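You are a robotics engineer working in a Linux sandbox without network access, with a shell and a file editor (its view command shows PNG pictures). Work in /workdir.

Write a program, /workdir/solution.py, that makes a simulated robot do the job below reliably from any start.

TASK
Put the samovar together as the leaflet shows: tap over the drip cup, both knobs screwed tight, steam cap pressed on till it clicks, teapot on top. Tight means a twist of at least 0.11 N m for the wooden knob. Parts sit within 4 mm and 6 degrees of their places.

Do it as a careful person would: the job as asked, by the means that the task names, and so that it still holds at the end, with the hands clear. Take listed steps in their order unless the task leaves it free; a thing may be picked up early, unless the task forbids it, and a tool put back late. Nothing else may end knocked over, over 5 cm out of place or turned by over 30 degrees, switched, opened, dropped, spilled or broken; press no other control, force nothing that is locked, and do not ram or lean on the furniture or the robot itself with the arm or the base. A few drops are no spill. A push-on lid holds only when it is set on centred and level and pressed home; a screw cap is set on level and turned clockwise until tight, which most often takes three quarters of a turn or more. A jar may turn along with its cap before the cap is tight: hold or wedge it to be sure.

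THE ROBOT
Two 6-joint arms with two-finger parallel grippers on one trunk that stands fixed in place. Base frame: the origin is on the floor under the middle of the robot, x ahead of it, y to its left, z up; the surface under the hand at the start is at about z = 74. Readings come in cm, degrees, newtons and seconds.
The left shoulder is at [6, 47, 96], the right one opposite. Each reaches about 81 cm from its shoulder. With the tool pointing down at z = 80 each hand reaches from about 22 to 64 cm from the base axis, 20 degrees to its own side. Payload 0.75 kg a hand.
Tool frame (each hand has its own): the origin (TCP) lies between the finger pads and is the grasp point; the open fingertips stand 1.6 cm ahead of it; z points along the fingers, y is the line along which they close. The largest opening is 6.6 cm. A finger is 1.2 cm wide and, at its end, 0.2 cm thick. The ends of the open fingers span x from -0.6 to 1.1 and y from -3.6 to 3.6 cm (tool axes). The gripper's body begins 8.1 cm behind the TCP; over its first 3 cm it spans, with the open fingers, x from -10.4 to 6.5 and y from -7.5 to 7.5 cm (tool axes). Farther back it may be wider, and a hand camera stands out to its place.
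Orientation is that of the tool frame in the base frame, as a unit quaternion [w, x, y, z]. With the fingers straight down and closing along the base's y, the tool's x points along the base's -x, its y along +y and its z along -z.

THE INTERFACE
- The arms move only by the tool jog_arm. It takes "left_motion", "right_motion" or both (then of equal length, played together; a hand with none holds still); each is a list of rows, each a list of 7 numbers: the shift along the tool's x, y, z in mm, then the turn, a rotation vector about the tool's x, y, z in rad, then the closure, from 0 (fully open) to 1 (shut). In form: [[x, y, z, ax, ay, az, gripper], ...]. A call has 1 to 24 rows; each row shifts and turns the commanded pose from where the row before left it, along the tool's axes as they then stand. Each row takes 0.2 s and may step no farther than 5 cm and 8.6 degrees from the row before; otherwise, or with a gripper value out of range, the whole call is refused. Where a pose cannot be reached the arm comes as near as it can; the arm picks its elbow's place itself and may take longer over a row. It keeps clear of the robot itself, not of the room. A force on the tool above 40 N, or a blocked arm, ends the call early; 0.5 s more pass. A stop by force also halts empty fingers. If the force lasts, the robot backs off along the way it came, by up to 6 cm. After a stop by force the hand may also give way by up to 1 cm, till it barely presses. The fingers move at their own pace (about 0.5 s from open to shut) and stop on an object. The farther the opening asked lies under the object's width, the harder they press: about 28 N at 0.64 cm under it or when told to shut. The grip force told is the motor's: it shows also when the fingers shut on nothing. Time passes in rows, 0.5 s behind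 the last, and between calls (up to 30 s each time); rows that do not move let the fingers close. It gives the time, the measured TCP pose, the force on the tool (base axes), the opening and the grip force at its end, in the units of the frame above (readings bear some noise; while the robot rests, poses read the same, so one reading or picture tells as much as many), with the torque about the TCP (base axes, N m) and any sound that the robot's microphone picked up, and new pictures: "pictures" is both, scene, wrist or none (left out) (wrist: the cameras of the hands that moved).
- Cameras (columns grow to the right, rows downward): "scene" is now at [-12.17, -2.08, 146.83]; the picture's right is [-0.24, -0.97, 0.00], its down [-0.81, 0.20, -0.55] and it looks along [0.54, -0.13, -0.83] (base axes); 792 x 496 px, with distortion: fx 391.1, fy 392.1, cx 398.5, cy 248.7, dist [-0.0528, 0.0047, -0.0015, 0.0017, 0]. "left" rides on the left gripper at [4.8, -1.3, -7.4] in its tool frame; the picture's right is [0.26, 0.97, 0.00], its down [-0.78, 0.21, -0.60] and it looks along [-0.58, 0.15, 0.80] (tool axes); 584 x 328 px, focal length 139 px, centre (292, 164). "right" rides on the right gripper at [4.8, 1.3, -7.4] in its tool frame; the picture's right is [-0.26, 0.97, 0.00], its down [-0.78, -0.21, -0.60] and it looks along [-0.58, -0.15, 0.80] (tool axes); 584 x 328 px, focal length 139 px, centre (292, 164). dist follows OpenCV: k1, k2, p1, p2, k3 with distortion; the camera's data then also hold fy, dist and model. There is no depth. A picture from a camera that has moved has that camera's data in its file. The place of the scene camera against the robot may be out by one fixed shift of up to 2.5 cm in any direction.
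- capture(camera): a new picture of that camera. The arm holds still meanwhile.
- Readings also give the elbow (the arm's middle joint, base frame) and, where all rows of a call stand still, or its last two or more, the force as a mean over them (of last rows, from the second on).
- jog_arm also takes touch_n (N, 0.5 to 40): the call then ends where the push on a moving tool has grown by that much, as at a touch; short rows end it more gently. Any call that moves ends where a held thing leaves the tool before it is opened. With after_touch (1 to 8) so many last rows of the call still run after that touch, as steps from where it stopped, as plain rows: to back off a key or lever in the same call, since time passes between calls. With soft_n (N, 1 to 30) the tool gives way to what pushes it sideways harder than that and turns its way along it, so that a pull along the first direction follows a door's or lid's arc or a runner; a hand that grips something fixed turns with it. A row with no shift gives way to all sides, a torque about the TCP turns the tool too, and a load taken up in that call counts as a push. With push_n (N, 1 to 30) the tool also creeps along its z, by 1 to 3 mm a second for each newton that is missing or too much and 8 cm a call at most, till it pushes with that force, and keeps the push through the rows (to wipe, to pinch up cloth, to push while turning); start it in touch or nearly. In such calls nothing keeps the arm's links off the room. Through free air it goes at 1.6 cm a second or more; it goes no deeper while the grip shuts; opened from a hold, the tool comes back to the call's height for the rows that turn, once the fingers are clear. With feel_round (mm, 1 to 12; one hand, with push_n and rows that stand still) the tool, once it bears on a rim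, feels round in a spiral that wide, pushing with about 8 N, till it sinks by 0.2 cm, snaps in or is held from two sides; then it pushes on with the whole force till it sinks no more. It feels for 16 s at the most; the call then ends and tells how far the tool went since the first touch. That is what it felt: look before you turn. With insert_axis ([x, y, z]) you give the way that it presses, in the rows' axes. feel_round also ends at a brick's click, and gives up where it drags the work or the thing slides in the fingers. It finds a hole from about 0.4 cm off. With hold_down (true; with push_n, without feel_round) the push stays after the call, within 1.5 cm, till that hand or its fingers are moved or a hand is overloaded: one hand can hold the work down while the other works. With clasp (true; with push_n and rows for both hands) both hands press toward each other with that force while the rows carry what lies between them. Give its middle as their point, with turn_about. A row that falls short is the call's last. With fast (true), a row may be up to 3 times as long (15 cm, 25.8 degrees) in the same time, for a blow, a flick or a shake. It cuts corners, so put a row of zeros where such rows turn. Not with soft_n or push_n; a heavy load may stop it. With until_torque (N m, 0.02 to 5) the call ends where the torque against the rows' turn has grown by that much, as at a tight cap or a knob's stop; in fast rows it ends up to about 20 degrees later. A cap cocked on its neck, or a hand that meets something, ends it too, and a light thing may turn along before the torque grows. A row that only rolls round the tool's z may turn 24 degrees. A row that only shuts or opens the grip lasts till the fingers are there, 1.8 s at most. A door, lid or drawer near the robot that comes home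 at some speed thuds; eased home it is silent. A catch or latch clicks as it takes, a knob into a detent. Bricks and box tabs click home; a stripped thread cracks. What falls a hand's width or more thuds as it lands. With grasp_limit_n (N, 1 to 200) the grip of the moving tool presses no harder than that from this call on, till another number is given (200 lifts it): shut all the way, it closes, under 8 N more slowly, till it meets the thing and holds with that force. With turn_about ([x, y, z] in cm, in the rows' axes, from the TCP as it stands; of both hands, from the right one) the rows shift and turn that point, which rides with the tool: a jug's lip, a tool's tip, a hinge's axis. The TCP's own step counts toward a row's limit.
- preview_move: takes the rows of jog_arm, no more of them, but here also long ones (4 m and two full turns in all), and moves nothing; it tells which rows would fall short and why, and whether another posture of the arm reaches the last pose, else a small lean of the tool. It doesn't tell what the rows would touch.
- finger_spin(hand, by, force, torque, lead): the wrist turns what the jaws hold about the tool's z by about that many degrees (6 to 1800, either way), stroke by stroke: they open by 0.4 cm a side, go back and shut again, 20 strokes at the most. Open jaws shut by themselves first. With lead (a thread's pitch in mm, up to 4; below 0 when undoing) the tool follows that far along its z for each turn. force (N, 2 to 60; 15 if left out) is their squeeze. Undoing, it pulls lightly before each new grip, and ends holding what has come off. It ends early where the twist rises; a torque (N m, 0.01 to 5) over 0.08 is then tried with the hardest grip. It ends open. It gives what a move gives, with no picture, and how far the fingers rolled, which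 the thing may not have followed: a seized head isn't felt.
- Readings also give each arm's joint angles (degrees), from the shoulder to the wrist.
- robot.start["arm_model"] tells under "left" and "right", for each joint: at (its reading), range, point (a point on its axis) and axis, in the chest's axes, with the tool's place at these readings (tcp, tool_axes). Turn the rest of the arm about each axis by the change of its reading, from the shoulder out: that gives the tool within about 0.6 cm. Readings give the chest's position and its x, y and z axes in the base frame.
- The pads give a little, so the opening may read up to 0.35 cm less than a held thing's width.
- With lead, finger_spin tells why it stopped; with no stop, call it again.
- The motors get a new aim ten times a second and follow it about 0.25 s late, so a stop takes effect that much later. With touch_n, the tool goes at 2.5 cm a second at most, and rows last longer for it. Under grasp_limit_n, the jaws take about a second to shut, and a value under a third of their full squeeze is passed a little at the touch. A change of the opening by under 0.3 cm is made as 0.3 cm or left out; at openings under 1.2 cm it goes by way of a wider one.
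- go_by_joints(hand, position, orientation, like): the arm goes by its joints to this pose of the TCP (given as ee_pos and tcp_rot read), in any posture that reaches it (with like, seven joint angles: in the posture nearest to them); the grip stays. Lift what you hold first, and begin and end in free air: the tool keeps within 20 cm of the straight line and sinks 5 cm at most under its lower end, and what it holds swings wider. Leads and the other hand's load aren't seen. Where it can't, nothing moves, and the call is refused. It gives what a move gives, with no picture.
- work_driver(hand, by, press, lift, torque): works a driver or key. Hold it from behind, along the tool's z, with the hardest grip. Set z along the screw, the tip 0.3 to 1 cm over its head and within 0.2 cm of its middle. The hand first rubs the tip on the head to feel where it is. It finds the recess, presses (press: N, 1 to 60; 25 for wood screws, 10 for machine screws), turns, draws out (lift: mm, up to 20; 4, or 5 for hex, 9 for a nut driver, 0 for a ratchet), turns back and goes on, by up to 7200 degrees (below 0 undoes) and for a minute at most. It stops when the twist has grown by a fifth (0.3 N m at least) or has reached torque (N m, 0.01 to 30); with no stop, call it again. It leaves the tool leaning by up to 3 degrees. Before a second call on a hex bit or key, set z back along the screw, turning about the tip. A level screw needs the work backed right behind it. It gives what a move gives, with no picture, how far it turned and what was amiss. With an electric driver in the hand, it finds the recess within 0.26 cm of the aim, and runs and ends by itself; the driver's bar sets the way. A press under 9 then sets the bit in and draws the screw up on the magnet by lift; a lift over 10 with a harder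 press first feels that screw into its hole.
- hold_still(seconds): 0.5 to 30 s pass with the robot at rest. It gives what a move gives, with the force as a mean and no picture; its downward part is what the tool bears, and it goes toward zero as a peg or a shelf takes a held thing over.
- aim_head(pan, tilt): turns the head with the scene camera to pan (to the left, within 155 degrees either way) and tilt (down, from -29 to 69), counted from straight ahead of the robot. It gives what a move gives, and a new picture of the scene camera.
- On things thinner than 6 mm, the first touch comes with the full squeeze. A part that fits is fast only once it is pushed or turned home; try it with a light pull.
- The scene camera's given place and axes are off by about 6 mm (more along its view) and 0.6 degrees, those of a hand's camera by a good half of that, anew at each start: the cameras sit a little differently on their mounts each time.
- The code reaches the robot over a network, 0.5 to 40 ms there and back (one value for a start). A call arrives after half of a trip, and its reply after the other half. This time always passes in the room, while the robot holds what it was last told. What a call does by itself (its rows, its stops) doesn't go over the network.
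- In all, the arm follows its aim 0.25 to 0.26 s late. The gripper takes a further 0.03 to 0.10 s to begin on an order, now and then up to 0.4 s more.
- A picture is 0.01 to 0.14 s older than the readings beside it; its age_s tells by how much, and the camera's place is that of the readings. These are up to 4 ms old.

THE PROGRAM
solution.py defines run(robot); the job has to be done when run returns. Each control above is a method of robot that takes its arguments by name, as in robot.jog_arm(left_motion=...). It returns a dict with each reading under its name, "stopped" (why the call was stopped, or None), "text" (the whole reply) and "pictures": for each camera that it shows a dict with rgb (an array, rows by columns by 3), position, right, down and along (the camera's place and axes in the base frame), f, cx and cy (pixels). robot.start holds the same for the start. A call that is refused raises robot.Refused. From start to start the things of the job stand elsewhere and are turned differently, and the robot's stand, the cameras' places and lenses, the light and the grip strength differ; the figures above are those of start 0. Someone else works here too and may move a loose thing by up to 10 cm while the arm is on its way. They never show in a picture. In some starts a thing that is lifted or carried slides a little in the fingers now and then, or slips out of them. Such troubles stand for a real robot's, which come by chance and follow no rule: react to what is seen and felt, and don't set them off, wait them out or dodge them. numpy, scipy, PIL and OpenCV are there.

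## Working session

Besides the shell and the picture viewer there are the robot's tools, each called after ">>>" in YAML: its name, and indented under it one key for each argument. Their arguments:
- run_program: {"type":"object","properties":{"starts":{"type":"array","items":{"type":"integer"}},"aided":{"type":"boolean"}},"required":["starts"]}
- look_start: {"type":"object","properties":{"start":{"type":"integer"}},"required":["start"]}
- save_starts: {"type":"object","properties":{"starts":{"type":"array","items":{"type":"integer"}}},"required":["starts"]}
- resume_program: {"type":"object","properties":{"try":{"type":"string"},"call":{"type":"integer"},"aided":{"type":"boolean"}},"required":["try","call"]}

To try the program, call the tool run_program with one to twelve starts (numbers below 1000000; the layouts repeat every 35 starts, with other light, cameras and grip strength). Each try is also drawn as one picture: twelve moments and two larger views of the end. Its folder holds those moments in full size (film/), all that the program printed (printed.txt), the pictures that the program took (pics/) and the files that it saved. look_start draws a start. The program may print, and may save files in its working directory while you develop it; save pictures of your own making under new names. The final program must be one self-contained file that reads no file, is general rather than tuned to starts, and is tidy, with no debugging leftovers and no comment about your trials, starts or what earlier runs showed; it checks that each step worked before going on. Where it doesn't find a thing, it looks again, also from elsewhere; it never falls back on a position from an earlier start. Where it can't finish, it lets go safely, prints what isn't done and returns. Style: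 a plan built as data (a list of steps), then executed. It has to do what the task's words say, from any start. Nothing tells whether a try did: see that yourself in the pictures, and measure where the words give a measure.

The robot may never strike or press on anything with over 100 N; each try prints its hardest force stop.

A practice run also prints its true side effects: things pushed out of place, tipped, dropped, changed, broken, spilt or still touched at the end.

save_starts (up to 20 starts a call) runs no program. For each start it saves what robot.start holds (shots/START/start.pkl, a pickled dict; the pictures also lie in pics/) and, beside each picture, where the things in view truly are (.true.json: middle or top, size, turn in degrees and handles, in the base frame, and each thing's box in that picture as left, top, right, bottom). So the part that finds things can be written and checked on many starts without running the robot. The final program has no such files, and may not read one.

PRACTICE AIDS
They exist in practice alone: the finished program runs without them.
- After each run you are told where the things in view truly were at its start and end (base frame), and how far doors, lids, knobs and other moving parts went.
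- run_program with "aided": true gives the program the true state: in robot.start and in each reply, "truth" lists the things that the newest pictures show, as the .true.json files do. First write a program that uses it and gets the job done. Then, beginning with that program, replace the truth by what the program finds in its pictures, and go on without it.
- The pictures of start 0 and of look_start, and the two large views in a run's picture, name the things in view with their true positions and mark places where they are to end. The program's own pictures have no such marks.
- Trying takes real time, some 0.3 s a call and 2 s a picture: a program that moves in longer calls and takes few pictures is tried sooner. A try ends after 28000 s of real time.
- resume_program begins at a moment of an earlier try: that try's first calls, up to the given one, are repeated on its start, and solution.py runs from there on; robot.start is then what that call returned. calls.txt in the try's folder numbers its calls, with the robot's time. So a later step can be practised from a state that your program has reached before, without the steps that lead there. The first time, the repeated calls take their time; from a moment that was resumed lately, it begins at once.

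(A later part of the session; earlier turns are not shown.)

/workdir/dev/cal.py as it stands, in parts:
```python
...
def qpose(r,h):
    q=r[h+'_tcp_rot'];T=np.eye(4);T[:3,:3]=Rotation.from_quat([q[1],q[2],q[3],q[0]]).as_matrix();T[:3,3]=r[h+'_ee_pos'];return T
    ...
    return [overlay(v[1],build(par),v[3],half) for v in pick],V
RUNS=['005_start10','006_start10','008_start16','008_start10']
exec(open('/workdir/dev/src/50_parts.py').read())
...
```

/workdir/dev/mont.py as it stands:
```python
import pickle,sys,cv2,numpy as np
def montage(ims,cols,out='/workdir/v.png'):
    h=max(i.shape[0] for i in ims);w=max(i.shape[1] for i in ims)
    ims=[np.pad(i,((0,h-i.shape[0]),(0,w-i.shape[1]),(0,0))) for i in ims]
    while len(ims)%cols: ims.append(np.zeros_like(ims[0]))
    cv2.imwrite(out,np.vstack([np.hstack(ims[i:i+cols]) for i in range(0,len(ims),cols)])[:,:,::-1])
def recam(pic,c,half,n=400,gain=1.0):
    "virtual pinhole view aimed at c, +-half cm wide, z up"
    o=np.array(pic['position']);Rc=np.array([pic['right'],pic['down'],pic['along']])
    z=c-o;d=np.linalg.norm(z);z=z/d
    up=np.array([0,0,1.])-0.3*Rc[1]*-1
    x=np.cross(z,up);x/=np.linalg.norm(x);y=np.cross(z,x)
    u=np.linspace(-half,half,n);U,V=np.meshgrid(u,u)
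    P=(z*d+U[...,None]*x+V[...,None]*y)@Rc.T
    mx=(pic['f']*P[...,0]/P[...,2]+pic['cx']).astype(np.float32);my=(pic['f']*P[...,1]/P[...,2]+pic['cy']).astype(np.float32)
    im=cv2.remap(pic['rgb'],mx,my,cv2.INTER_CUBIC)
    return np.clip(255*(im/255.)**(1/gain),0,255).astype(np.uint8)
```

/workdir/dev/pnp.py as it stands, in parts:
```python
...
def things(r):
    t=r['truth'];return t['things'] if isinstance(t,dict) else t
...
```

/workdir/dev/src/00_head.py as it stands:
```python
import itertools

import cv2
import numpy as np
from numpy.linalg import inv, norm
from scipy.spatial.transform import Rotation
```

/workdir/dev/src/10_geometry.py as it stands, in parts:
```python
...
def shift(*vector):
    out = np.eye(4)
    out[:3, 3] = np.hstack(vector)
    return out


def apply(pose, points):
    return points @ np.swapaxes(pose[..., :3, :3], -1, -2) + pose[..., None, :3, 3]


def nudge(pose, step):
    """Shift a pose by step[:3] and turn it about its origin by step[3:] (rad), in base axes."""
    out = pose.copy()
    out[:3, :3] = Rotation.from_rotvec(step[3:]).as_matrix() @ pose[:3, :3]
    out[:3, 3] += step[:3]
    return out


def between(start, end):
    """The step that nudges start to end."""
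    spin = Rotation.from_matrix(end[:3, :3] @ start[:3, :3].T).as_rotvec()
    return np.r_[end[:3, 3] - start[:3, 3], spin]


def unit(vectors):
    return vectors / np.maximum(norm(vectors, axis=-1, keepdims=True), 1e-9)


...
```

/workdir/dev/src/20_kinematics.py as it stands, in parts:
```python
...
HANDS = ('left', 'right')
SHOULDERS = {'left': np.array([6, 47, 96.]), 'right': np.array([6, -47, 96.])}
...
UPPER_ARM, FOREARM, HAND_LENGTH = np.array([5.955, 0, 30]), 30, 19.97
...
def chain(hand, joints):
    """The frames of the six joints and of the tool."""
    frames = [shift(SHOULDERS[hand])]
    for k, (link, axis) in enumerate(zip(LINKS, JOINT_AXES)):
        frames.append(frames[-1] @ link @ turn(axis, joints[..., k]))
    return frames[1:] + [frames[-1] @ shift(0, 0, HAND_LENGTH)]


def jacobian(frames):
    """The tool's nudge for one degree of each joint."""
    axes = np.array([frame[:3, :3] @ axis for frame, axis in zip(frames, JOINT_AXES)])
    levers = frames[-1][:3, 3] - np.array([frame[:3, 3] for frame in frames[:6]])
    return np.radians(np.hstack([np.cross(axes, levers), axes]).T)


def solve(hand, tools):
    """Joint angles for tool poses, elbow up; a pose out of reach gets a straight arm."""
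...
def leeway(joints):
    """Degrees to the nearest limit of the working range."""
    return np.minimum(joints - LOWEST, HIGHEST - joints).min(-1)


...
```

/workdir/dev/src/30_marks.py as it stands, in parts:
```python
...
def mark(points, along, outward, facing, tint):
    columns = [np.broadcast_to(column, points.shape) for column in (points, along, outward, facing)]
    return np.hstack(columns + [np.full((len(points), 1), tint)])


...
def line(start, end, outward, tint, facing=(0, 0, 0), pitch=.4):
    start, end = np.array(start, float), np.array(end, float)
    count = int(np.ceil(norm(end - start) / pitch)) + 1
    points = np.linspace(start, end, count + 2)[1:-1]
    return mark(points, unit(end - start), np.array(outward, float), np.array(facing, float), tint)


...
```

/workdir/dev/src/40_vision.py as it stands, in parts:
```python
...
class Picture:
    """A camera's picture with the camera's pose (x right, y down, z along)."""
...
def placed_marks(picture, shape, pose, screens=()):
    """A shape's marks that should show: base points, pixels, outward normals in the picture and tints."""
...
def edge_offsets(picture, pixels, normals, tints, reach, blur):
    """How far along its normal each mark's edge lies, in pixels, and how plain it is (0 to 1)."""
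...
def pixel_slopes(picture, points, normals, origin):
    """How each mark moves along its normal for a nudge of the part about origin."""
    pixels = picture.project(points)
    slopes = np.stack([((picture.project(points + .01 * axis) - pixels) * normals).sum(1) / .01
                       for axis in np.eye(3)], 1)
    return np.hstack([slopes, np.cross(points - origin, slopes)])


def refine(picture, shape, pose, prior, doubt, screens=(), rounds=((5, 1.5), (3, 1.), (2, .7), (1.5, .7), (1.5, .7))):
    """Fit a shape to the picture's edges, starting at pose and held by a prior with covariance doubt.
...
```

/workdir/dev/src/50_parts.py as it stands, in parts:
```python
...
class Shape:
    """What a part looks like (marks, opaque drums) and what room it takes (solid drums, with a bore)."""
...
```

```bash
cd /workdir/dev && cat > a5.py <<'E'
import pickle,numpy as np,sys
np.set_printoptions(precision=2,suppress=True,linewidth=200)
L=pickle.load(open('/workdir/runs/009_start3/log.pkl','rb'))
for i,(tag,q,r,st,t,F) in enumerate(L[39:78]):
    print(tag.ljust(5),q-L[40][1],r['right']-L[40][1],'|',r['left']-L[40][1],F['right'])
for s in (10,16,3):
    L=pickle.load(open(f'/workdir/runs/009_start{s}/log.pkl','rb'))
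    for k in range(4):
        for h in ('right',):
            u=L[39*k+12];d=L[39*k+14];a=u[2][h]-u[1];b=d[2][h]-d[1]
            print(s,k,h,'sag',(a+b)/2,'fric',abs(a-b)/2,'|',*[ (lambda a,b:((a+b)/2,abs(a-b)/2))(u[2]['left']-u[1],d[2]['left']-d[1])][0])
E
python3 a5.py
```

```text
a     [-3. -3.  3. -3. -3. -3.] [-2.99 -2.98  4.3  -2.79 -3.07 -2.76] | [-2.88 -2.84  4.15 -2.8  -3.01 -2.81] [-2.7, -0.1, -0.4]
up    [0. 0. 0. 0. 0. 0.] [ 0.06  0.17  0.9  -0.1   0.09 -0.13] | [ 0.09  0.2   1.15 -0.11 -0.41 -0.  ] [-1.6, -0.4, -1.0]
wait  [0. 0. 0. 0. 0. 0.] [ 0.06  0.18  0.87 -0.08  0.11 -0.08] | [ 0.08  0.43  0.82 -0.01 -0.08 -0.02] [-2.8, -0.3, -2.1]
small [ 0.07  0.07 -0.07  0.07  0.07  0.07] [ 0.06  0.31  0.79 -0.08  0.09 -0.08] | [ 0.08  0.43  0.82 -0.01 -0.08 -0.02] [-3.4, -0.4, -1.4]
small [ 0.14  0.14 -0.14  0.14  0.14  0.14] [ 0.06  0.42  0.77 -0.08  0.09  0.03] | [ 0.08  0.43  0.82 -0.02 -0.08  0.04] [-3.2, 0.2, -0.6]
small [ 0.21  0.21 -0.21  0.21  0.21  0.21] [ 0.19  0.41  0.68 -0.11  0.14  0.2 ] | [ 0.19  0.56  0.67 -0.   -0.11  0.2 ] [-3.0, -0.4, -1.2]
small [ 0.28  0.28 -0.28  0.28  0.28  0.28] [ 0.32  0.49  0.66 -0.09  0.11  0.31] | [ 0.27  0.56  0.67 -0.01 -0.11  0.29] [-2.5, -0.2, 0.0]
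small [ 0.35  0.35 -0.35  0.35  0.35  0.35] [0.28 0.63 0.37 0.43 0.29 0.32] | [ 0.28  0.53  0.69 -0.01 -0.09  0.29] [-2.6, 0.4, -0.8]
small [ 0.42  0.42 -0.42  0.42  0.42  0.42] [0.28 0.63 0.37 0.43 0.29 0.32] | [0.3  0.69 0.51 0.37 0.01 0.28] [-2.4, 0.3, -0.8]
small [ 0.49  0.49 -0.49  0.49  0.49  0.49] [0.28 0.63 0.37 0.43 0.29 0.32] | [0.35 0.69 0.51 0.39 0.01 0.3 ] [-3.5, 0.2, 0.5]
small [ 0.56  0.56 -0.56  0.56  0.56  0.56] [0.42 0.73 0.38 0.44 0.29 0.33] | [0.52 1.03 0.   0.43 0.71 0.38] [-2.5, 0.3, -1.0]
up    [ 3.  3. -3.  3.  3.  3.] [ 3.04  3.15 -1.98  2.8   2.82  2.69] | [ 3.    3.2  -2.05  2.81  2.71  2.67] [-2.5, 0.6, -1.1]
up    [ 6.  6. -6.  6.  6.  6.] [ 6.16  6.12 -5.1   5.62  5.91  5.7 ] | [ 6.2   6.33 -5.27  5.59  5.8   5.88] [-3.3, -0.3, -1.3]
down  [ 3.  3. -3.  3.  3.  3.] [ 2.89  4.91 -3.29  3.23  3.41  3.41] | [ 3.01  4.69 -3.29  3.08  3.52  3.15] [3.6, -0.4, 0.7]
down  [0. 0. 0. 0. 0. 0.] [ 0.07  1.74 -0.17  0.11  0.37  0.24] | [-0.04  1.63 -0.22  0.14  0.48  0.35] [4.1, -0.4, 0.9]
small [-0.07 -0.07  0.07 -0.07 -0.07 -0.07] [0.06 1.61 0.07 0.11 0.19 0.13] | [-0.02  1.64 -0.16  0.1   0.36  0.2 ] [3.3, 0.4, 0.7]
small [-0.14 -0.14  0.14 -0.14 -0.14 -0.14] [-0.03  1.6   0.05  0.09  0.19 -0.02] | [-0.02  1.64 -0.16  0.1   0.36  0.2 ] [2.2, 0.4, -0.1]
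small [-0.21 -0.21  0.21 -0.21 -0.21 -0.21] [-0.07  1.54  0.08 -0.09  0.13 -0.08] | [-0.07  1.44  0.25  0.   -0.11  0.18] [3.9, 0.1, 1.1]
small [-0.28 -0.28  0.28 -0.28 -0.28 -0.28] [-0.15  1.48  0.32 -0.11 -0.1  -0.07] | [-0.13  1.39  0.29 -0.01 -0.07  0.1 ] [3.8, 0.2, 0.2]
small [-0.35 -0.35  0.35 -0.35 -0.35 -0.35] [-0.22  1.29  0.44 -0.11 -0.11 -0.1 ] | [-0.21  1.38  0.29  0.   -0.06  0.01] [4.3, 0.3, 1.2]
small [-0.42 -0.42  0.42 -0.42 -0.42 -0.42] [-0.38  1.29  0.45 -0.26 -0.22 -0.27] | [-0.32  1.3   0.41 -0.22 -0.29 -0.51] [2.5, 0.7, 0.8]
small [-0.49 -0.49  0.49 -0.49 -0.49 -0.49] [-0.38  1.29  0.43 -0.31 -0.22 -0.27] | [-0.39  1.12  0.61 -0.21 -0.3  -0.6 ] [3.3, 0.3, 0.5]
small [-0.56 -0.56  0.56 -0.56 -0.56 -0.56] [-0.44  1.29  0.46 -0.28 -0.32 -0.3 ] | [-0.49  1.05  0.73 -0.39 -0.5  -0.63] [3.5, 0.8, 0.6]
rev   [-0.41 -0.41  0.41 -0.41 -0.41 -0.41] [-0.47  1.24  0.58 -0.31 -0.38 -0.37] | [-0.49  1.03  0.76 -0.39 -0.51 -0.63] [3.2, 0.6, 0.0]
rev   [-0.26 -0.26  0.26 -0.26 -0.26 -0.26] [-0.4   1.23  0.59 -0.3  -0.41 -0.34] | [-0.39  1.01  0.75 -0.34 -0.4  -0.64] [2.4, 0.1, -0.1]
rev   [-0.11 -0.11  0.11 -0.11 -0.11 -0.11] [-0.34  1.26  0.59 -0.23 -0.22 -0.31] | [-0.17  1.03  0.75 -0.33 -0.41 -0.43] [0.4, -0.8, -1.3]
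rev   [ 0.04  0.04 -0.04  0.04  0.04  0.04] [-0.04  1.24  0.62 -0.23 -0.2  -0.01] | [-0.04  1.    0.79 -0.33 -0.39 -0.26] [0.0, -0.2, -1.0]
rev   [ 0.19  0.19 -0.19  0.19  0.19  0.19] [-0.01  1.23  0.62  0.33  0.12  0.03] | [-0.04  1.    0.76  0.2  -0.33  0.08] [-1.4, 0.3, -0.2]
rev   [ 0.34  0.34 -0.34  0.34  0.34  0.34] [0.09 1.26 0.59 0.33 0.1  0.02] | [0.11 1.05 0.59 0.2  0.2  0.15] [-0.8, 0.5, -0.8]
rev   [ 0.49  0.49 -0.49  0.49  0.49  0.49] [0.36 1.25 0.57 0.37 0.2  0.31] | [0.39 1.03 0.5  0.21 0.21 0.39] [-1.4, -0.2, -1.4]
rev   [ 0.64  0.64 -0.64  0.64  0.64  0.64] [0.68 1.24 0.51 0.33 0.21 0.51] | [0.41 1.05 0.24 0.65 0.59 0.48] [-2.3, -1.6, -0.7]
rev   [ 0.79  0.79 -0.79  0.79  0.79  0.79] [ 0.67  1.25 -0.2   0.8   0.85  0.59] | [0.52 1.08 0.17 0.65 0.61 0.48] [-3.1, 0.6, -2.0]
rev   [ 0.94  0.94 -0.94  0.94  0.94  0.94] [ 0.78  1.21 -0.18  0.8   0.89  0.59] | [0.77 1.12 0.02 0.65 0.61 0.7 ] [-2.6, -1.0, -1.1]
rev   [ 1.09  1.09 -1.09  1.09  1.09  1.09] [ 0.89  1.22 -0.21  0.81  0.96  0.59] | [ 0.92  1.41 -0.26  1.03  1.06  0.86] [-2.1, 0.3, -1.0]
rev   [ 1.24  1.24 -1.24  1.24  1.24  1.24] [ 1.2   1.41 -0.23  1.03  0.89  0.88] | [ 1.14  1.49 -0.41  1.03  1.11  1.07] [-3.6, -0.2, -1.0]
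mid   [ 1.74  1.74 -1.74  1.74  1.74  1.74] [ 1.52  2.   -0.91  1.71  1.52  1.64] | [ 1.67  2.03 -0.8   1.47  1.5   1.4 ] [-3.8, 0.0, -0.9]
mid   [ 2.24  2.24 -2.24  2.24  2.24  2.24] [ 2.    2.48 -1.3   2.21  1.95  2.06] | [ 2.12  2.54 -1.3   1.93  2.01  2.29] [-3.1, -0.9, -0.7]
mid   [ 2.74  2.74 -2.74  2.74  2.74  2.74] [ 2.51  2.96 -1.96  2.59  2.56  2.5 ] | [ 2.63  3.04 -1.86  2.59  2.52  2.66] [-2.5, 0.2, -0.9]
mid   [ 3.24  3.24 -3.24  3.24  3.24  3.24] [ 3.18  3.47 -2.33  2.99  3.    3.01] | [ 3.    3.41 -2.23  3.09  2.97  2.98] [-3.6, 0.0, -1.5]
10 0 right sag [ 0.05  0.74  0.36 -0.06  0.04  0.1 ] fric [0.35 0.27 0.16 0.23 0.16 0.39] | [ 0.07  0.87 -0.06 -0.03  0.26  0.19] [0.14 0.56 0.5  0.14 0.16 0.21]
10 1 right sag [-0.11  1.26  0.08  0.07  0.23 -0.2 ] fric [0.07 0.94 0.72 0.28 0.35 0.36] | [ 0.29  1.05  0.34 -0.04  0.04  0.24] [0.12 0.8  0.53 0.09 0.16 0.06]
10 2 right sag [ 0.02  1.8  -0.7   0.06  0.57 -0.06] fric [0.24 0.96 0.64 0.32 0.22 0.19] | [-0.11  2.11 -1.39  0.15  0.85  0.05] [0.22 0.93 0.63 0.27 0.44 0.24]
10 3 right sag [ 0.12  0.96  1.05 -0.08 -0.25 -0.1 ] fric [0.1  0.86 0.47 0.2  0.29 0.15] | [-0.14  1.47 -0.05  0.05  0.42 -0.28] [0.05 0.86 0.34 0.15 0.15 0.23]
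16 0 right sag [ 0.03  0.69  0.45 -0.07  0.02  0.16] fric [0.   0.65 0.57 0.34 0.3  0.02] | [-0.15  0.62  0.61 -0.11 -0.17  0.05] [0.11 0.76 0.75 0.24 0.49 0.03]
16 1 right sag [ 0.02  1.06  0.24 -0.04  0.19 -0.12] fric [0.11 1.05 1.24 0.17 0.81 0.27] | [ 0.03  1.13  0.2  -0.02  0.04  0.04] [0.01 0.53 0.1  0.24 0.16 0.17]
16 2 right sag [ 0.05  1.05  0.64 -0.1   0.09 -0.03] fric [0.15 0.77 0.34 0.11 0.08 0.25] | [ 0.04  0.99  0.8   0.04 -0.16  0.02] [0.25 0.75 0.18 0.16 0.16 0.05]
16 3 right sag [-0.11  1.04  0.59  0.07  0.06 -0.26] fric [0.07 0.96 0.78 0.04 0.42 0.29] | [ 0.12  1.05  0.79  0.07 -0.19 -0.11] [0.1  0.95 0.65 0.3  0.37 0.19]
3 0 right sag [0.07 0.71 0.42 0.   0.07 0.12] fric [0.1  0.56 0.51 0.21 0.23 0.09] | [ 0.1   0.53  0.53 -0.03  0.    0.19] [0.08 0.6  0.6  0.23 0.38 0.08]
3 1 right sag [ 0.11  0.93  0.37 -0.13  0.14 -0.03] fric [0.04 0.81 0.53 0.24 0.23 0.27] | [ 0.08  0.98  0.25 -0.14  0.14  0.12] [0.12 0.65 0.47 0.28 0.34 0.24]
3 2 right sag [-0.18  1.03  0.96  0.07 -0.37 -0.26] fric [0.21 1.26 1.03 0.25 0.57 0.09] | [-0.15  1.47  0.15  0.13  0.19 -0.03] [0.27 0.58 0.03 0.17 0.11 0.1 ]
3 3 right sag [-0.12  1.17  0.39  0.2   0.26 -0.28] fric [0.15 0.85 0.49 0.3  0.1  0.01] | [0.02 1.13 0.56 0.04 0.23 0.02] [0.05 0.95 0.75 0.25 0.41 0.16]
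```

```bash
cd /workdir/dev && cat > f2.py <<'E'
exec(open('cal.py').read())
L=pickle.load(open('/workdir/runs/008_start16/log.pkl','rb'))
ims=[]
for tag,r,c in L:
    if tag.startswith('fing') and r['pictures']: print(tag,list(r['pictures']),r['left_width'],r['right_width'])
F=[r for tag,r,c in L if tag.startswith('fing') and 'right' in r['pictures']]
for r in (F[0],F[len(F)//2],F[-1]):
    im=r['pictures']['right']['rgb'][130:328,130:430];ims.append(cv2.resize((255*(im/255.)**.5).astype(np.uint8),None,fx=2.2,fy=2.2,interpolation=cv2.INTER_CUBIC))
r=pickle.load(open('/workdir/shots/3/start.pkl','rb'));im=r['pictures']['right']['rgb'][130:328,130:430];ims.append(cv2.resize((255*(im/255.)**.5).astype(np.uint8),None,fx=2.2,fy=2.2,interpolation=cv2.INTER_CUBIC))
montage(ims,2)
for run in ('005_start10','006_start10','007_start10','007_start45','008_start16'):
    seen={}
    for i,(tag,r,c) in enumerate(pickle.load(open(f'/workdir/runs/{run}/log.pkl','rb'))):
        for t in r.get('truth',[]):
            if 'knob' in t['name']: continue
            if t['name'] in seen and norm(np.array(t['centre'])-seen[t['name']])>.5: print(run,i,t['name'],seen[t['name']],t['centre'],r['left_ee_pos'],r['right_ee_pos'])
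            seen[t['name']]=np.array(t['centre'])
E
python3 f2.py
```

```text
fing_0 ['left'] 6.6 6.6
fing_0.25 ['left'] 4.99 6.6
fing_0.5 ['left'] 3.3 6.6
fing_0.75 ['left'] 1.69 6.6
fing_1 ['left'] 0.0 6.6
fing_0 ['left'] 6.58 6.6
fing_0 ['right'] 6.58 6.6
fing_0.25 ['right'] 6.58 4.99
fing_0.5 ['right'] 6.58 3.3
fing_0.75 ['right'] 6.58 1.69
fing_1 ['right'] 6.58 0.0
fing_0 ['right'] 6.58 6.6
008_start16 22 iron grate [ 33.  -23.6  75.4] [32.2, -22.2, 75.4] [41.63, 54.85, 89.64] [29.46, -14.31, 79.71]
008_start16 34 small teapot [ 37.4 -41.2  77.9] [38.1, -41.1, 77.9] [41.63, 54.86, 89.64] [43.84, -28.72, 80.14]
008_start16 90 tap key [31.8 18.4 77.1] [38.9, 19.3, 74.8] [27.25, 14.9, 80.08] [24.98, -46.84, 106.92]
```

View /workdir/v.png

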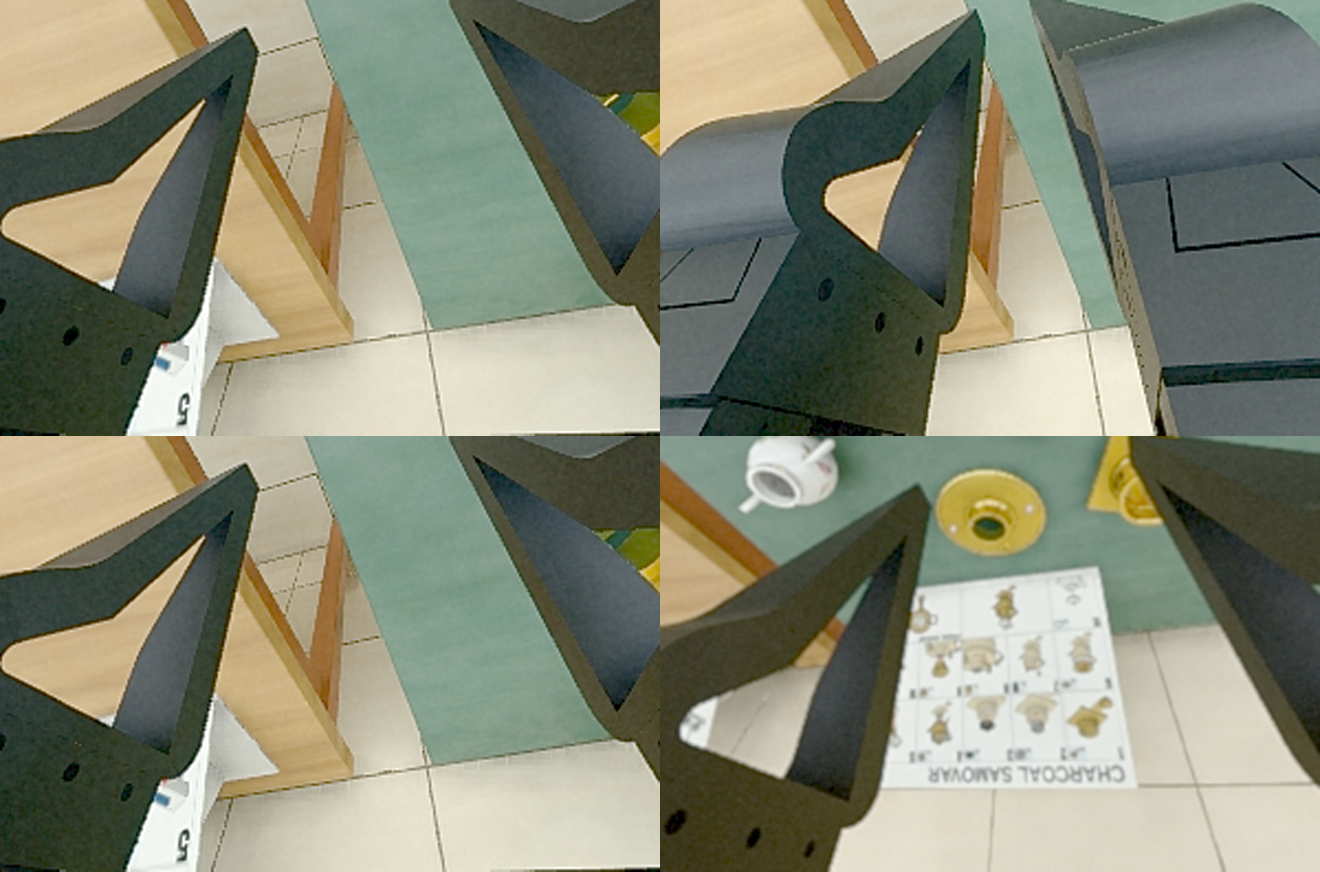

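```bash
cd /workdir/dev && cat > f3.py <<'E'
exec(open('cal.py').read())
from scipy.optimize import least_squares
par=dict(Ax=.76,Ay=0,Az=1.5,Bx=-.1,By=0,Bz=1.4,Cx=-2.9,Cy=.79,Cz=-5.28,Dx=1.8,Dy=2.15,Dz=-3.5,Ex=.76,Ey=.2,Ez=1.55,Fx=-3.0,Fy=1.1,Fz=-5.8,Gx=-3.0,Gy=1.1,Gz=-8)
def build(p,w,h):
    P={k:np.array([p[k+'x'],p[k+'y']+w/2,p[k+'z']]) for k in 'ABCDEFG'};rows=[]
    near=1 if h=='right' else -1
    for s in (1,-1):
        m=np.array([1,s,1]);Q={k:v*m for k,v in P.items()}
        mix=lambda a,b,t:a+(b-a)*t
        seg=lambda a,b,o,n:mark(np.linspace(a,b,n),unit(b-a),np.array(o,float)*m,np.zeros(3),DARK)
        rows.append(seg(mix(Q['B'],Q['C'],.03),mix(Q['B'],Q['C'],.95),[-1,-1,0],24))
        rows.append(seg(mix(Q['E'],Q['D'],.04),mix(Q['E'],Q['D'],.9),[1,1,.5],20))
        if s!=near: rows.append(seg(mix(Q['A'],Q['B'],.2),mix(Q['A'],Q['B'],.8),[0,-1,1],5))
    return np.vstack(rows)
V=[]
for s in range(35):
    r=pickle.load(open(f'/workdir/shots/{s}/start.pkl','rb'))
    for h in ('left','right'): V.append(((s,h),r,h))
for run in ('008_start16','008_start10'):
    for tag,r,c in pickle.load(open(f'/workdir/runs/{run}/log.pkl','rb')):
        if tag.startswith('fing') and tag!='fing_1':
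            for h in r['pictures']: V.append(((run,h),r,h))
class F:
    opaque=();height=0
    def __init__(s,m): s.m=m
    def marks(s,eye): return s.m
doubt=np.diag(np.r_[[.25]*3,np.radians([.3]*3)]**2)
pics=[];poses={}
for key,r,h in V:
    p=Picture(r['pictures'][h]);p.pose=inv(qpose(r,h))@p.pose;p.pose=shift(-p.pose[:3,3])@p.pose
    c=(inv(qpose(r,h))@Picture(r['pictures'][h]).pose)[:3,3];pics.append((p,c))
keys=[k for k in par if k[0] not in 'FG']
def sh(p,w,h,c):
    m=build(p,w,h);m[:,:3]-=c;return F(m)
for it in range(8):
    H=np.eye(len(keys))*4;G=np.zeros(len(keys));acc={};sc=[]
    for (key,r,h),(p,c) in zip(V,pics):
        w=r[h+'_width'];S=sh(par,w,h,c);pose=poses.get(key,np.eye(4))
        pose,_,share,n=refine(p,S,pose,np.eye(4),doubt,rounds=((12,2.),(8,1.5),(5,1.5),(3,1.)) if it<2 else ((3,1.),(2,.7)));poses[key]=pose;sc.append(share)
        P,px,nr,ti=placed_marks(p,S,pose);reach=5 if it<3 else 2;off,pl=edge_offsets(p,px,nr,ti,reach,.8);J=pixel_slopes(p,P,nr,pose[:3,3])
        idx=np.argmin(norm(apply(inv(pose),P)[:,None]-S.m[None,:,:3],axis=2),1)
        K=np.array([(((sh({**par,k:par[k]+1e-4},w,h,c).m-S.m)[idx,:3]/1e-4)*J[:,:3]).sum(1) for k in keys]).T
        wt=pl/(1+(off/(.5*reach))**2)**2;M=np.c_[J,K];a=acc.setdefault(key,[0,0]);a[0]=a[0]+M.T*wt@M;a[1]=a[1]+M.T*wt@off
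    for key,(A,b) in acc.items():
        AA=A[:6,:6]+inv(doubt);B=A[:6,6:];H+=A[6:,6:]-B.T@inv(AA)@B;G+=b[6:]-B.T@inv(AA)@(b[:6]+inv(doubt)@between(poses[key],np.eye(4)))
    d=np.linalg.solve(H,G)
    for k,x in zip(keys,d): par[k]+=x
    print(it,np.percentile(sc,[5,50,95]))
print({k:round(par[k],2) for k in keys})
for h in ('left','right'):
    E=np.array([between(np.eye(4),P) for k,P in poses.items() if k[1]==h]);E[:,3:]*=57.3;print(h,E.mean(0),E.std(0))
print({k:between(np.eye(4),P)[:3] for k,P in poses.items() if k[0] in (10,16,'008_start16','008_start10')})
ims=[]
for i in (3,20,41,72,77,83):
    (key,r,h),(p,c)=V[i],pics[i];P,px,nr,ti=placed_marks(p,sh(par,r[h+'_width'],h,c),poses[key])
    im=cv2.resize((255*(p.rgb[110:300,130:450]/255.)**.5).astype(np.uint8),None,fx=1.5,fy=1.5,interpolation=cv2.INTER_CUBIC)
    for u in px: cv2.circle(im,tuple(np.rint(((u-[130,110]+.5)*1.5-.5)*4).astype(int)),4,(255,0,0),-1,cv2.LINE_AA,2)
    ims.append(im)
montage(ims,3)
E
python3 f3.py
```

```text
0 [0.71 0.81 0.86]
1 [0.84 0.92 0.95]
2 [0.85 0.93 0.97]
3 [0.85 0.93 0.97]
4 [0.84 0.93 0.97]
5 [0.83 0.93 0.97]
6 [0.82 0.93 0.97]
7 [0.81 0.94 0.98]
{'Ax': np.float64(0.37), 'Ay': np.float64(-0.02), 'Az': np.float64(1.59), 'Bx': np.float64(-0.28), 'By': np.float64(0.03), 'Bz': np.float64(1.69), 'Cx': np.float64(-2.09), 'Cy': np.float64(0.52), 'Cz': np.float64(-3.44), 'Dx': np.float64(1.19), 'Dy': np.float64(1.23), 'Dz': np.float64(-0.67), 'Ex': np.float64(0.64), 'Ey': np.float64(0.31), 'Ez': np.float64(1.76)}
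left [-0.11  0.    0.14  0.03  0.01  0.03] [0.24 0.23 0.26 0.11 0.08 0.13]
right [ 0.11  0.1  -0.13 -0.02 -0.   -0.05] [0.29 0.21 0.39 0.1  0.08 0.16]
{(10, 'left'): array([-0.15,  0.06, -0.06]), (10, 'right'): array([ 0.27,  0.23, -0.86]), (16, 'left'): array([-0.39, -0.13,  0.64]), (16, 'right'): array([ 0.4 , -0.01,  0.08]), ('008_start16', 'left'): array([-0.4 , -0.13,  0.7 ]), ('008_start16', 'right'): array([ 0.43, -0.06,  0.08]), ('008_start10', 'left'): array([-0.12,  0.06, -0.1 ]), ('008_start10', 'right'): array([ 0.26,  0.22, -0.86])}
```

View /workdir/v.png

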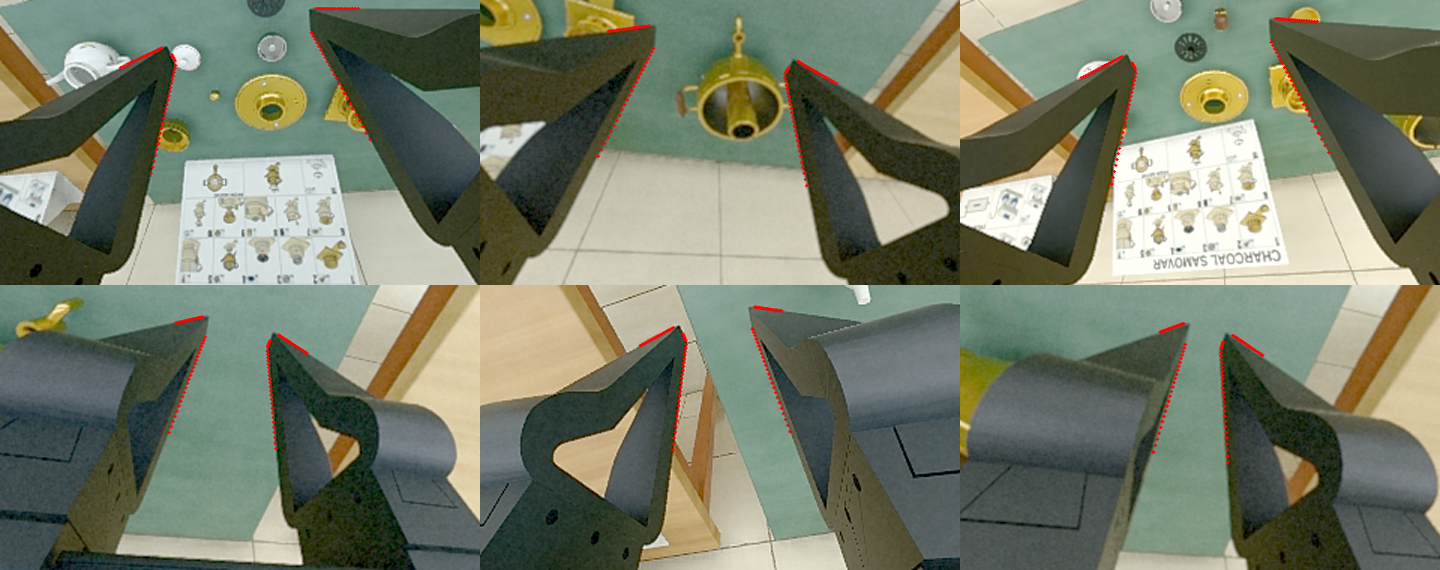

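```bash
cd /workdir/dev
python3 - <<'E'
import re
p='/workdir/dev/src/10_geometry.py';s=open(p).read()
s+='''

def spread(across, up, tilt, yaw):
    """The covariance of a nudge, from its standard deviations in cm and degrees."""
    return np.diag(np.r_[across, across, up, np.radians([tilt, tilt, yaw])] ** 2)


def raised(poses, height):
    return shift(0, 0, height) @ poses
'''
open(p,'w').write(s)
p='/workdir/dev/src/00_head.py';s=open(p).read()
s=s.replace("import itertools\n","import itertools\nfrom collections import namedtuple\n")
open(p,'w').write(s)
E
cat > src/55_hand.py <<'E'
# ---------------------------------------------------------------- the hand
# A finger's y is counted from its pad.

TABLE, WIDEST = 74., 6.6
PAD = np.array([.15, 0, .8])
FINGER_SECTIONS = [(1.45, -.35, .7, .3), (1., -.5, .8, .5), (.4, -.75, .95, .75), (-.4, -1, 1.15, 1.1),
                   (-1.5, -1.4, 1.4, 1.5), (-2.9, -1.9, 1.7, 2), (-4.7, -2.6, 2.7, 2.6), (-6.8, -2.6, 2.6, 2.6)]
FINGER_HULLS = [[(x, y, z) for z, xs, ys in part for x in xs for y in ys] for part in (
    [(1.65, (-.35, .7), (0, .3)), (-3.6, (-2.2, 1.85), (.4, 2.2))],
    [(-3.6, (-2.2, 1.85), (.4, 2.2)), (-4.6, (-2.7, 2.8), (.5, 2.7)), (-7, (-2.8, 2.6), (.5, 2.7))])]


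def finger_shape(hand):
    """The edges that the open fingers show to their hand's camera."""
    edges = []
    for side in (1, -1):
        lines = [((-.42, .07, 1.3), (-2.64, .67, -5), (-1, -1, 0)), ((.71, .43, 1.45), (1.25, 1.33, -.9), (1, 1, .5))]
        if side == (1 if hand == 'left' else -1):
            lines.append(((.4, -.02, 1.58), (-.25, .03, 1.68), (0, -1, 1)))
        for start, end, outward in np.array(lines):
            start, end = (np.array([start, end]) + Y * WIDEST / 2) * [1, side, 1]
            edges.append(line(start, end, outward * [1, side, 1], DARK, pitch=.15))
    return Shape(0, edges, [(0, 0, 0, 0, 0)])


def hand_balls(opening):
    """Balls (x, y, z, radius) in the tool's frame that cover the fingers and the gripper."""
    balls = [(x, side * (opening + thick) / 2, z, thick / 2) for z, back, front, thick in FINGER_SECTIONS
             for x in np.linspace(back + thick / 2, front - thick / 2, 3) for side in (1, -1)]
    balls += [(x, y, -10, 2.4) for x in (-8.5, -5.3, -2, 1.3, 4.6) for y in (-5.8, -2, 2, 5.8)]
    return np.array(balls + [(4.8, 0, -8.2, 2.6), (0, 0, -14, 5), (0, 0, -19, 5)])


def arm_balls(hand, joints, balls):
    """Middles and radii of the balls that ride on the tool and of those that cover the forearm."""
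    frames = chain(hand, joints)
    forearm = apply(frames[2], np.outer(np.linspace(0, FOREARM, 7), Z))
    return np.concatenate([apply(frames[-1], balls[:, :3]), forearm], -2), np.r_[balls[:, 3], [5] * 7]
E
cat > src/60_belief.py <<'E'
# ---------------------------------------------------------------- belief

# An arm's flaws: lasting and passing joint errors (degrees), give under load, and errors of its mount and links.
FLAWS = np.r_[[1.3] * 6, .12, .12, .12, .2, .2, .2, .1, .1, .4, .12, .12, .12, .15, .12, .12]
LASTING, PASSING, GIVE, BUILD = slice(0, 6), slice(6, 12), slice(12, 15), slice(15, 21)


class Belief:
    """A Kalman filter over the arms' flaws and the poses of things, each of which may ride on another."""

    def __init__(self):
        self.doubt = np.zeros((0, 0))
        self.slots, self.parents, self.offsets, self.joints = {}, {}, {}, {}
        self.flaws = {hand: np.zeros(len(FLAWS)) for hand in HANDS}
        for hand in HANDS:
            self.reserve(hand, np.diag(FLAWS ** 2))

    def reserve(self, name, doubt):
        if name not in self.slots:
            self.slots[name] = slice(len(self.doubt), len(self.doubt) + len(doubt))
            self.doubt = np.pad(self.doubt, (0, len(doubt)))
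        slot = self.slots[name]
        self.doubt[slot] = self.doubt[:, slot] = 0
        self.doubt[slot, slot] = doubt

    def enter(self, name, offset, doubt, parent=None):
        self.reserve(name, doubt)
        self.parents[name], self.offsets[name] = parent, offset

    def loosen(self, name, doubt):
        self.doubt[self.slots[name], self.slots[name]] += doubt

    def read(self, hand, joints):
        """Take new joint readings; the passing errors fade with the way gone."""
        way = abs(joints - self.joints.get(hand, joints))
        kept = np.exp(-(way + way.mean()) / 25)
        rows = np.arange(len(self.doubt))[self.slots[hand]][PASSING]
        self.doubt[rows] *= kept[:, None]
        self.doubt[:, rows] *= kept
        self.doubt[rows, rows] += (1 - kept ** 2) * FLAWS[PASSING] ** 2
        self.flaws[hand][PASSING] *= kept
        self.joints[hand] = joints

    def tool(self, hand, joints):
        """The true pose of the tool at these readings, and its nudge for each flaw."""
        flaws = self.flaws[hand]
        frames = chain(hand, joints + flaws[LASTING] + flaws[PASSING])
        turns, lever = jacobian(frames), frames[-1][:3, 3] - SHOULDERS[hand]
        give = (turns * -turns[2] / [1, .3, .3, 1, .15, 1])[:, [1, 2, 4]]
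        build = np.zeros((6, 6))
        build[:3] = np.c_[np.eye(3), np.radians(np.cross(X, lever)), frames[1][:3, 2], frames[2][:3, 2]]
        build[3, 3] = np.radians(1)
        return nudge(frames[-1], give @ flaws[GIVE] + build @ flaws[BUILD]), np.hstack([turns, turns, give, build])

    def readings_for(self, hand, tool):
        """The joint readings at which the tool truly has this pose."""
        errors, wanted = self.flaws[hand][LASTING] + self.flaws[hand][PASSING], tool
        for _ in range(3):
            joints = solve(hand, wanted) - errors
            wanted = nudge(chain(hand, joints + errors)[-1], between(self.tool(hand, joints)[0], tool))
        return joints

    def pose(self, name):
        if name is None:
            return np.eye(4)
        if name in HANDS:
            return self.tool(name, self.joints[name])[0]
        return self.pose(self.parents[name]) @ self.offsets[name]

    def slopes(self, name, origin):
        """How the state's errors move a thing, as a nudge about origin."""
        if name is None:
            return np.zeros((6, len(self.doubt)))
        if name in HANDS:
            out, (pose, own) = self.slopes(None, origin), self.tool(name, self.joints[name])
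        else:
            parent = self.pose(self.parents[name])
            out, pose = self.slopes(self.parents[name], origin), parent @ self.offsets[name]
            own = np.kron(np.eye(2), parent[:3, :3])
        out[:, self.slots[name]] += np.vstack([own[:3] + np.cross(own[3:].T, origin - pose[:3, 3]).T, own[3:]])
        return out

    def relation(self, name, other):
        """The slopes of a thing's pose against another's, and its doubt."""
        origin = self.pose(name)[:3, 3]
        slopes = self.slopes(name, origin) - self.slopes(other, origin)
        return slopes, slopes @ self.doubt @ slopes.T

    def hang(self, name, parent):
        """Let a thing ride on another from now on."""
        frame, change = self.pose(parent), np.eye(len(self.doubt))
        change[self.slots[name]] = np.kron(np.eye(2), frame[:3, :3].T) @ self.relation(name, parent)[0]
        self.doubt = change @ self.doubt @ change.T
        self.offsets[name], self.parents[name] = inv(frame) @ self.pose(name), parent

    def learn(self, name, other, information, pull):
        """Take a measurement of a thing against another, as its information and that times the nudge found."""
        slopes, doubt = self.relation(name, other)
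        gain = self.doubt @ slopes.T @ inv(np.eye(6) + information @ doubt)
        self.doubt = self.doubt - gain @ information @ slopes @ self.doubt
        self.doubt = (self.doubt + self.doubt.T) / 2
        change = gain @ pull
        for hand in HANDS:
            self.flaws[hand] += change[self.slots[hand]]
        for thing, offset in self.offsets.items():
            self.offsets[thing] = nudge(offset, change[self.slots[thing]])

    def pin(self, name, other, pose, doubt):
        """Take it as known, within doubt, that a thing has this pose while the other is where it is believed."""
        self.learn(name, other, inv(doubt), inv(doubt) @ between(self.pose(name), pose))
E
cat > src/65_room.py <<'E'
# ---------------------------------------------------------------- room

PLATFORM_FRONT, PLATFORM_TOP = 19., 84.


def shape_gaps(shape, points):
    """Distances from points in a shape's own frame to its solid."""
    x, y, radius, bottom, top, bore = shape.solid.T
    reach = np.hypot(points[..., :1] - x, points[..., 1:2] - y)
    out = np.maximum(reach - radius, bore - reach)
    up = np.maximum(points[..., 2:] - top, bottom - points[..., 2:])
    return np.where((out > 0) & (up > 0), np.hypot(out, up), np.maximum(out, up)).min(-1)


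def shape_balls(shape):
    """Balls on the rims and walls of a shape's drums."""
    return np.array([(x + (radius - .2) * np.cos(angle), y + (radius - .2) * np.sin(angle), z, .2)
                     for x, y, radius, bottom, top, _ in shape.solid
                     for angle in np.linspace(0, 2 * np.pi, int(3 + 2.5 * radius), endpoint=False)
                     for z in np.linspace(bottom + .2, top - .2, int(1.7 + (top - bottom) / 3))])


def clearance(points, radii, things, fixtures=True, enough=4.):
    """The least gap from each set of balls to things (shape, pose) and to the table and the robot's platform."""
    gaps = np.full(points.shape[:-1], 99.)
    if fixtures:
        ahead, above = points[..., 0] - PLATFORM_FRONT, points[..., 2] - PLATFORM_TOP
        gaps = np.minimum(points[..., 2] - TABLE, np.maximum(ahead, above))
    for shape, pose in things:
        middle = pose[:3, 3] + pose[:3, 2] * shape.height / 2
        near = norm(points - middle, axis=-1) < np.hypot(shape.radius, shape.height / 2) + radii + enough
        if near.any():
            gaps[near] = np.minimum(gaps[near], shape_gaps(shape, apply(inv(pose), points[near])))
    return np.minimum((gaps - radii).min(-1), enough)


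def find_path(hand, start, goal, balls, things):
    """Joint corners from start to goal that keep the arm, and the balls on its tool, clear of things."""
    def room(joints):
        return clearance(*arm_balls(hand, joints, balls), things)

    def lifted(joints):
        tool = chain(hand, joints)[-1]
        inward = unit((SHOULDERS[hand] - tool[:3, 3]) * [1, 1, 0])
        tools = [shift(inward * back + Z * up) @ tool for up in (0, 4, 8, 13, 19, 26) for back in (0, 4, 10, 18)]
        return [corner for corner in solve(hand, np.array(tools[1:])) if leeway(corner) > -3]

    def shortfall(a, b):
        key = a.tobytes() + b.tobytes()
        if key not in known:
            joints = np.linspace(a, b, int(abs((b - a) * JOINT_SWEEP).sum() / 1.5) + 2)
            tools = chain(hand, joints)[-1][:, :3, 3]
            needed = np.min([gap + .3 * norm(tools - end, axis=1) for gap, end in ends] + [[2.5] * len(tools)], 0)
            known[key] = max((needed - room(joints)).max(), 0)
        return known[key]

    known = {}
    ends = [(min(room(joints), 2.5) - .3, chain(hand, joints)[-1][:3, 3]) for joints in (start, goal)]
    paths = [[start] + first + second + [goal] for first in [[]] + [[corner] for corner in lifted(start)]
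             for second in [[]] + [[corner] for corner in lifted(goal)]]
    paths.sort(key=lambda path: norm(np.diff(path, axis=0) * JOINT_SWEEP, axis=1).sum() + 3 * len(path))
    best, least = None, .7
    for path in paths:
        legs = [(path[0], path[1]), (path[-2], path[-1])] + list(zip(path[1:-2], path[2:-1]))
        if all(shortfall(*leg) < least for leg in legs):
            best, least = path, max(shortfall(*leg) for leg in legs)
            if least == 0:
                break
    return best
E
cat >> src/20_kinematics.py <<'E'
E
sed -i 's/^DOWN = np.diag.*/JOINT_SWEEP = np.array([.9, .9, .7, .3, .35, .15])  # cm of the hand for a degree\n&/' src/20_kinematics.py
```

```text
(no output)
```

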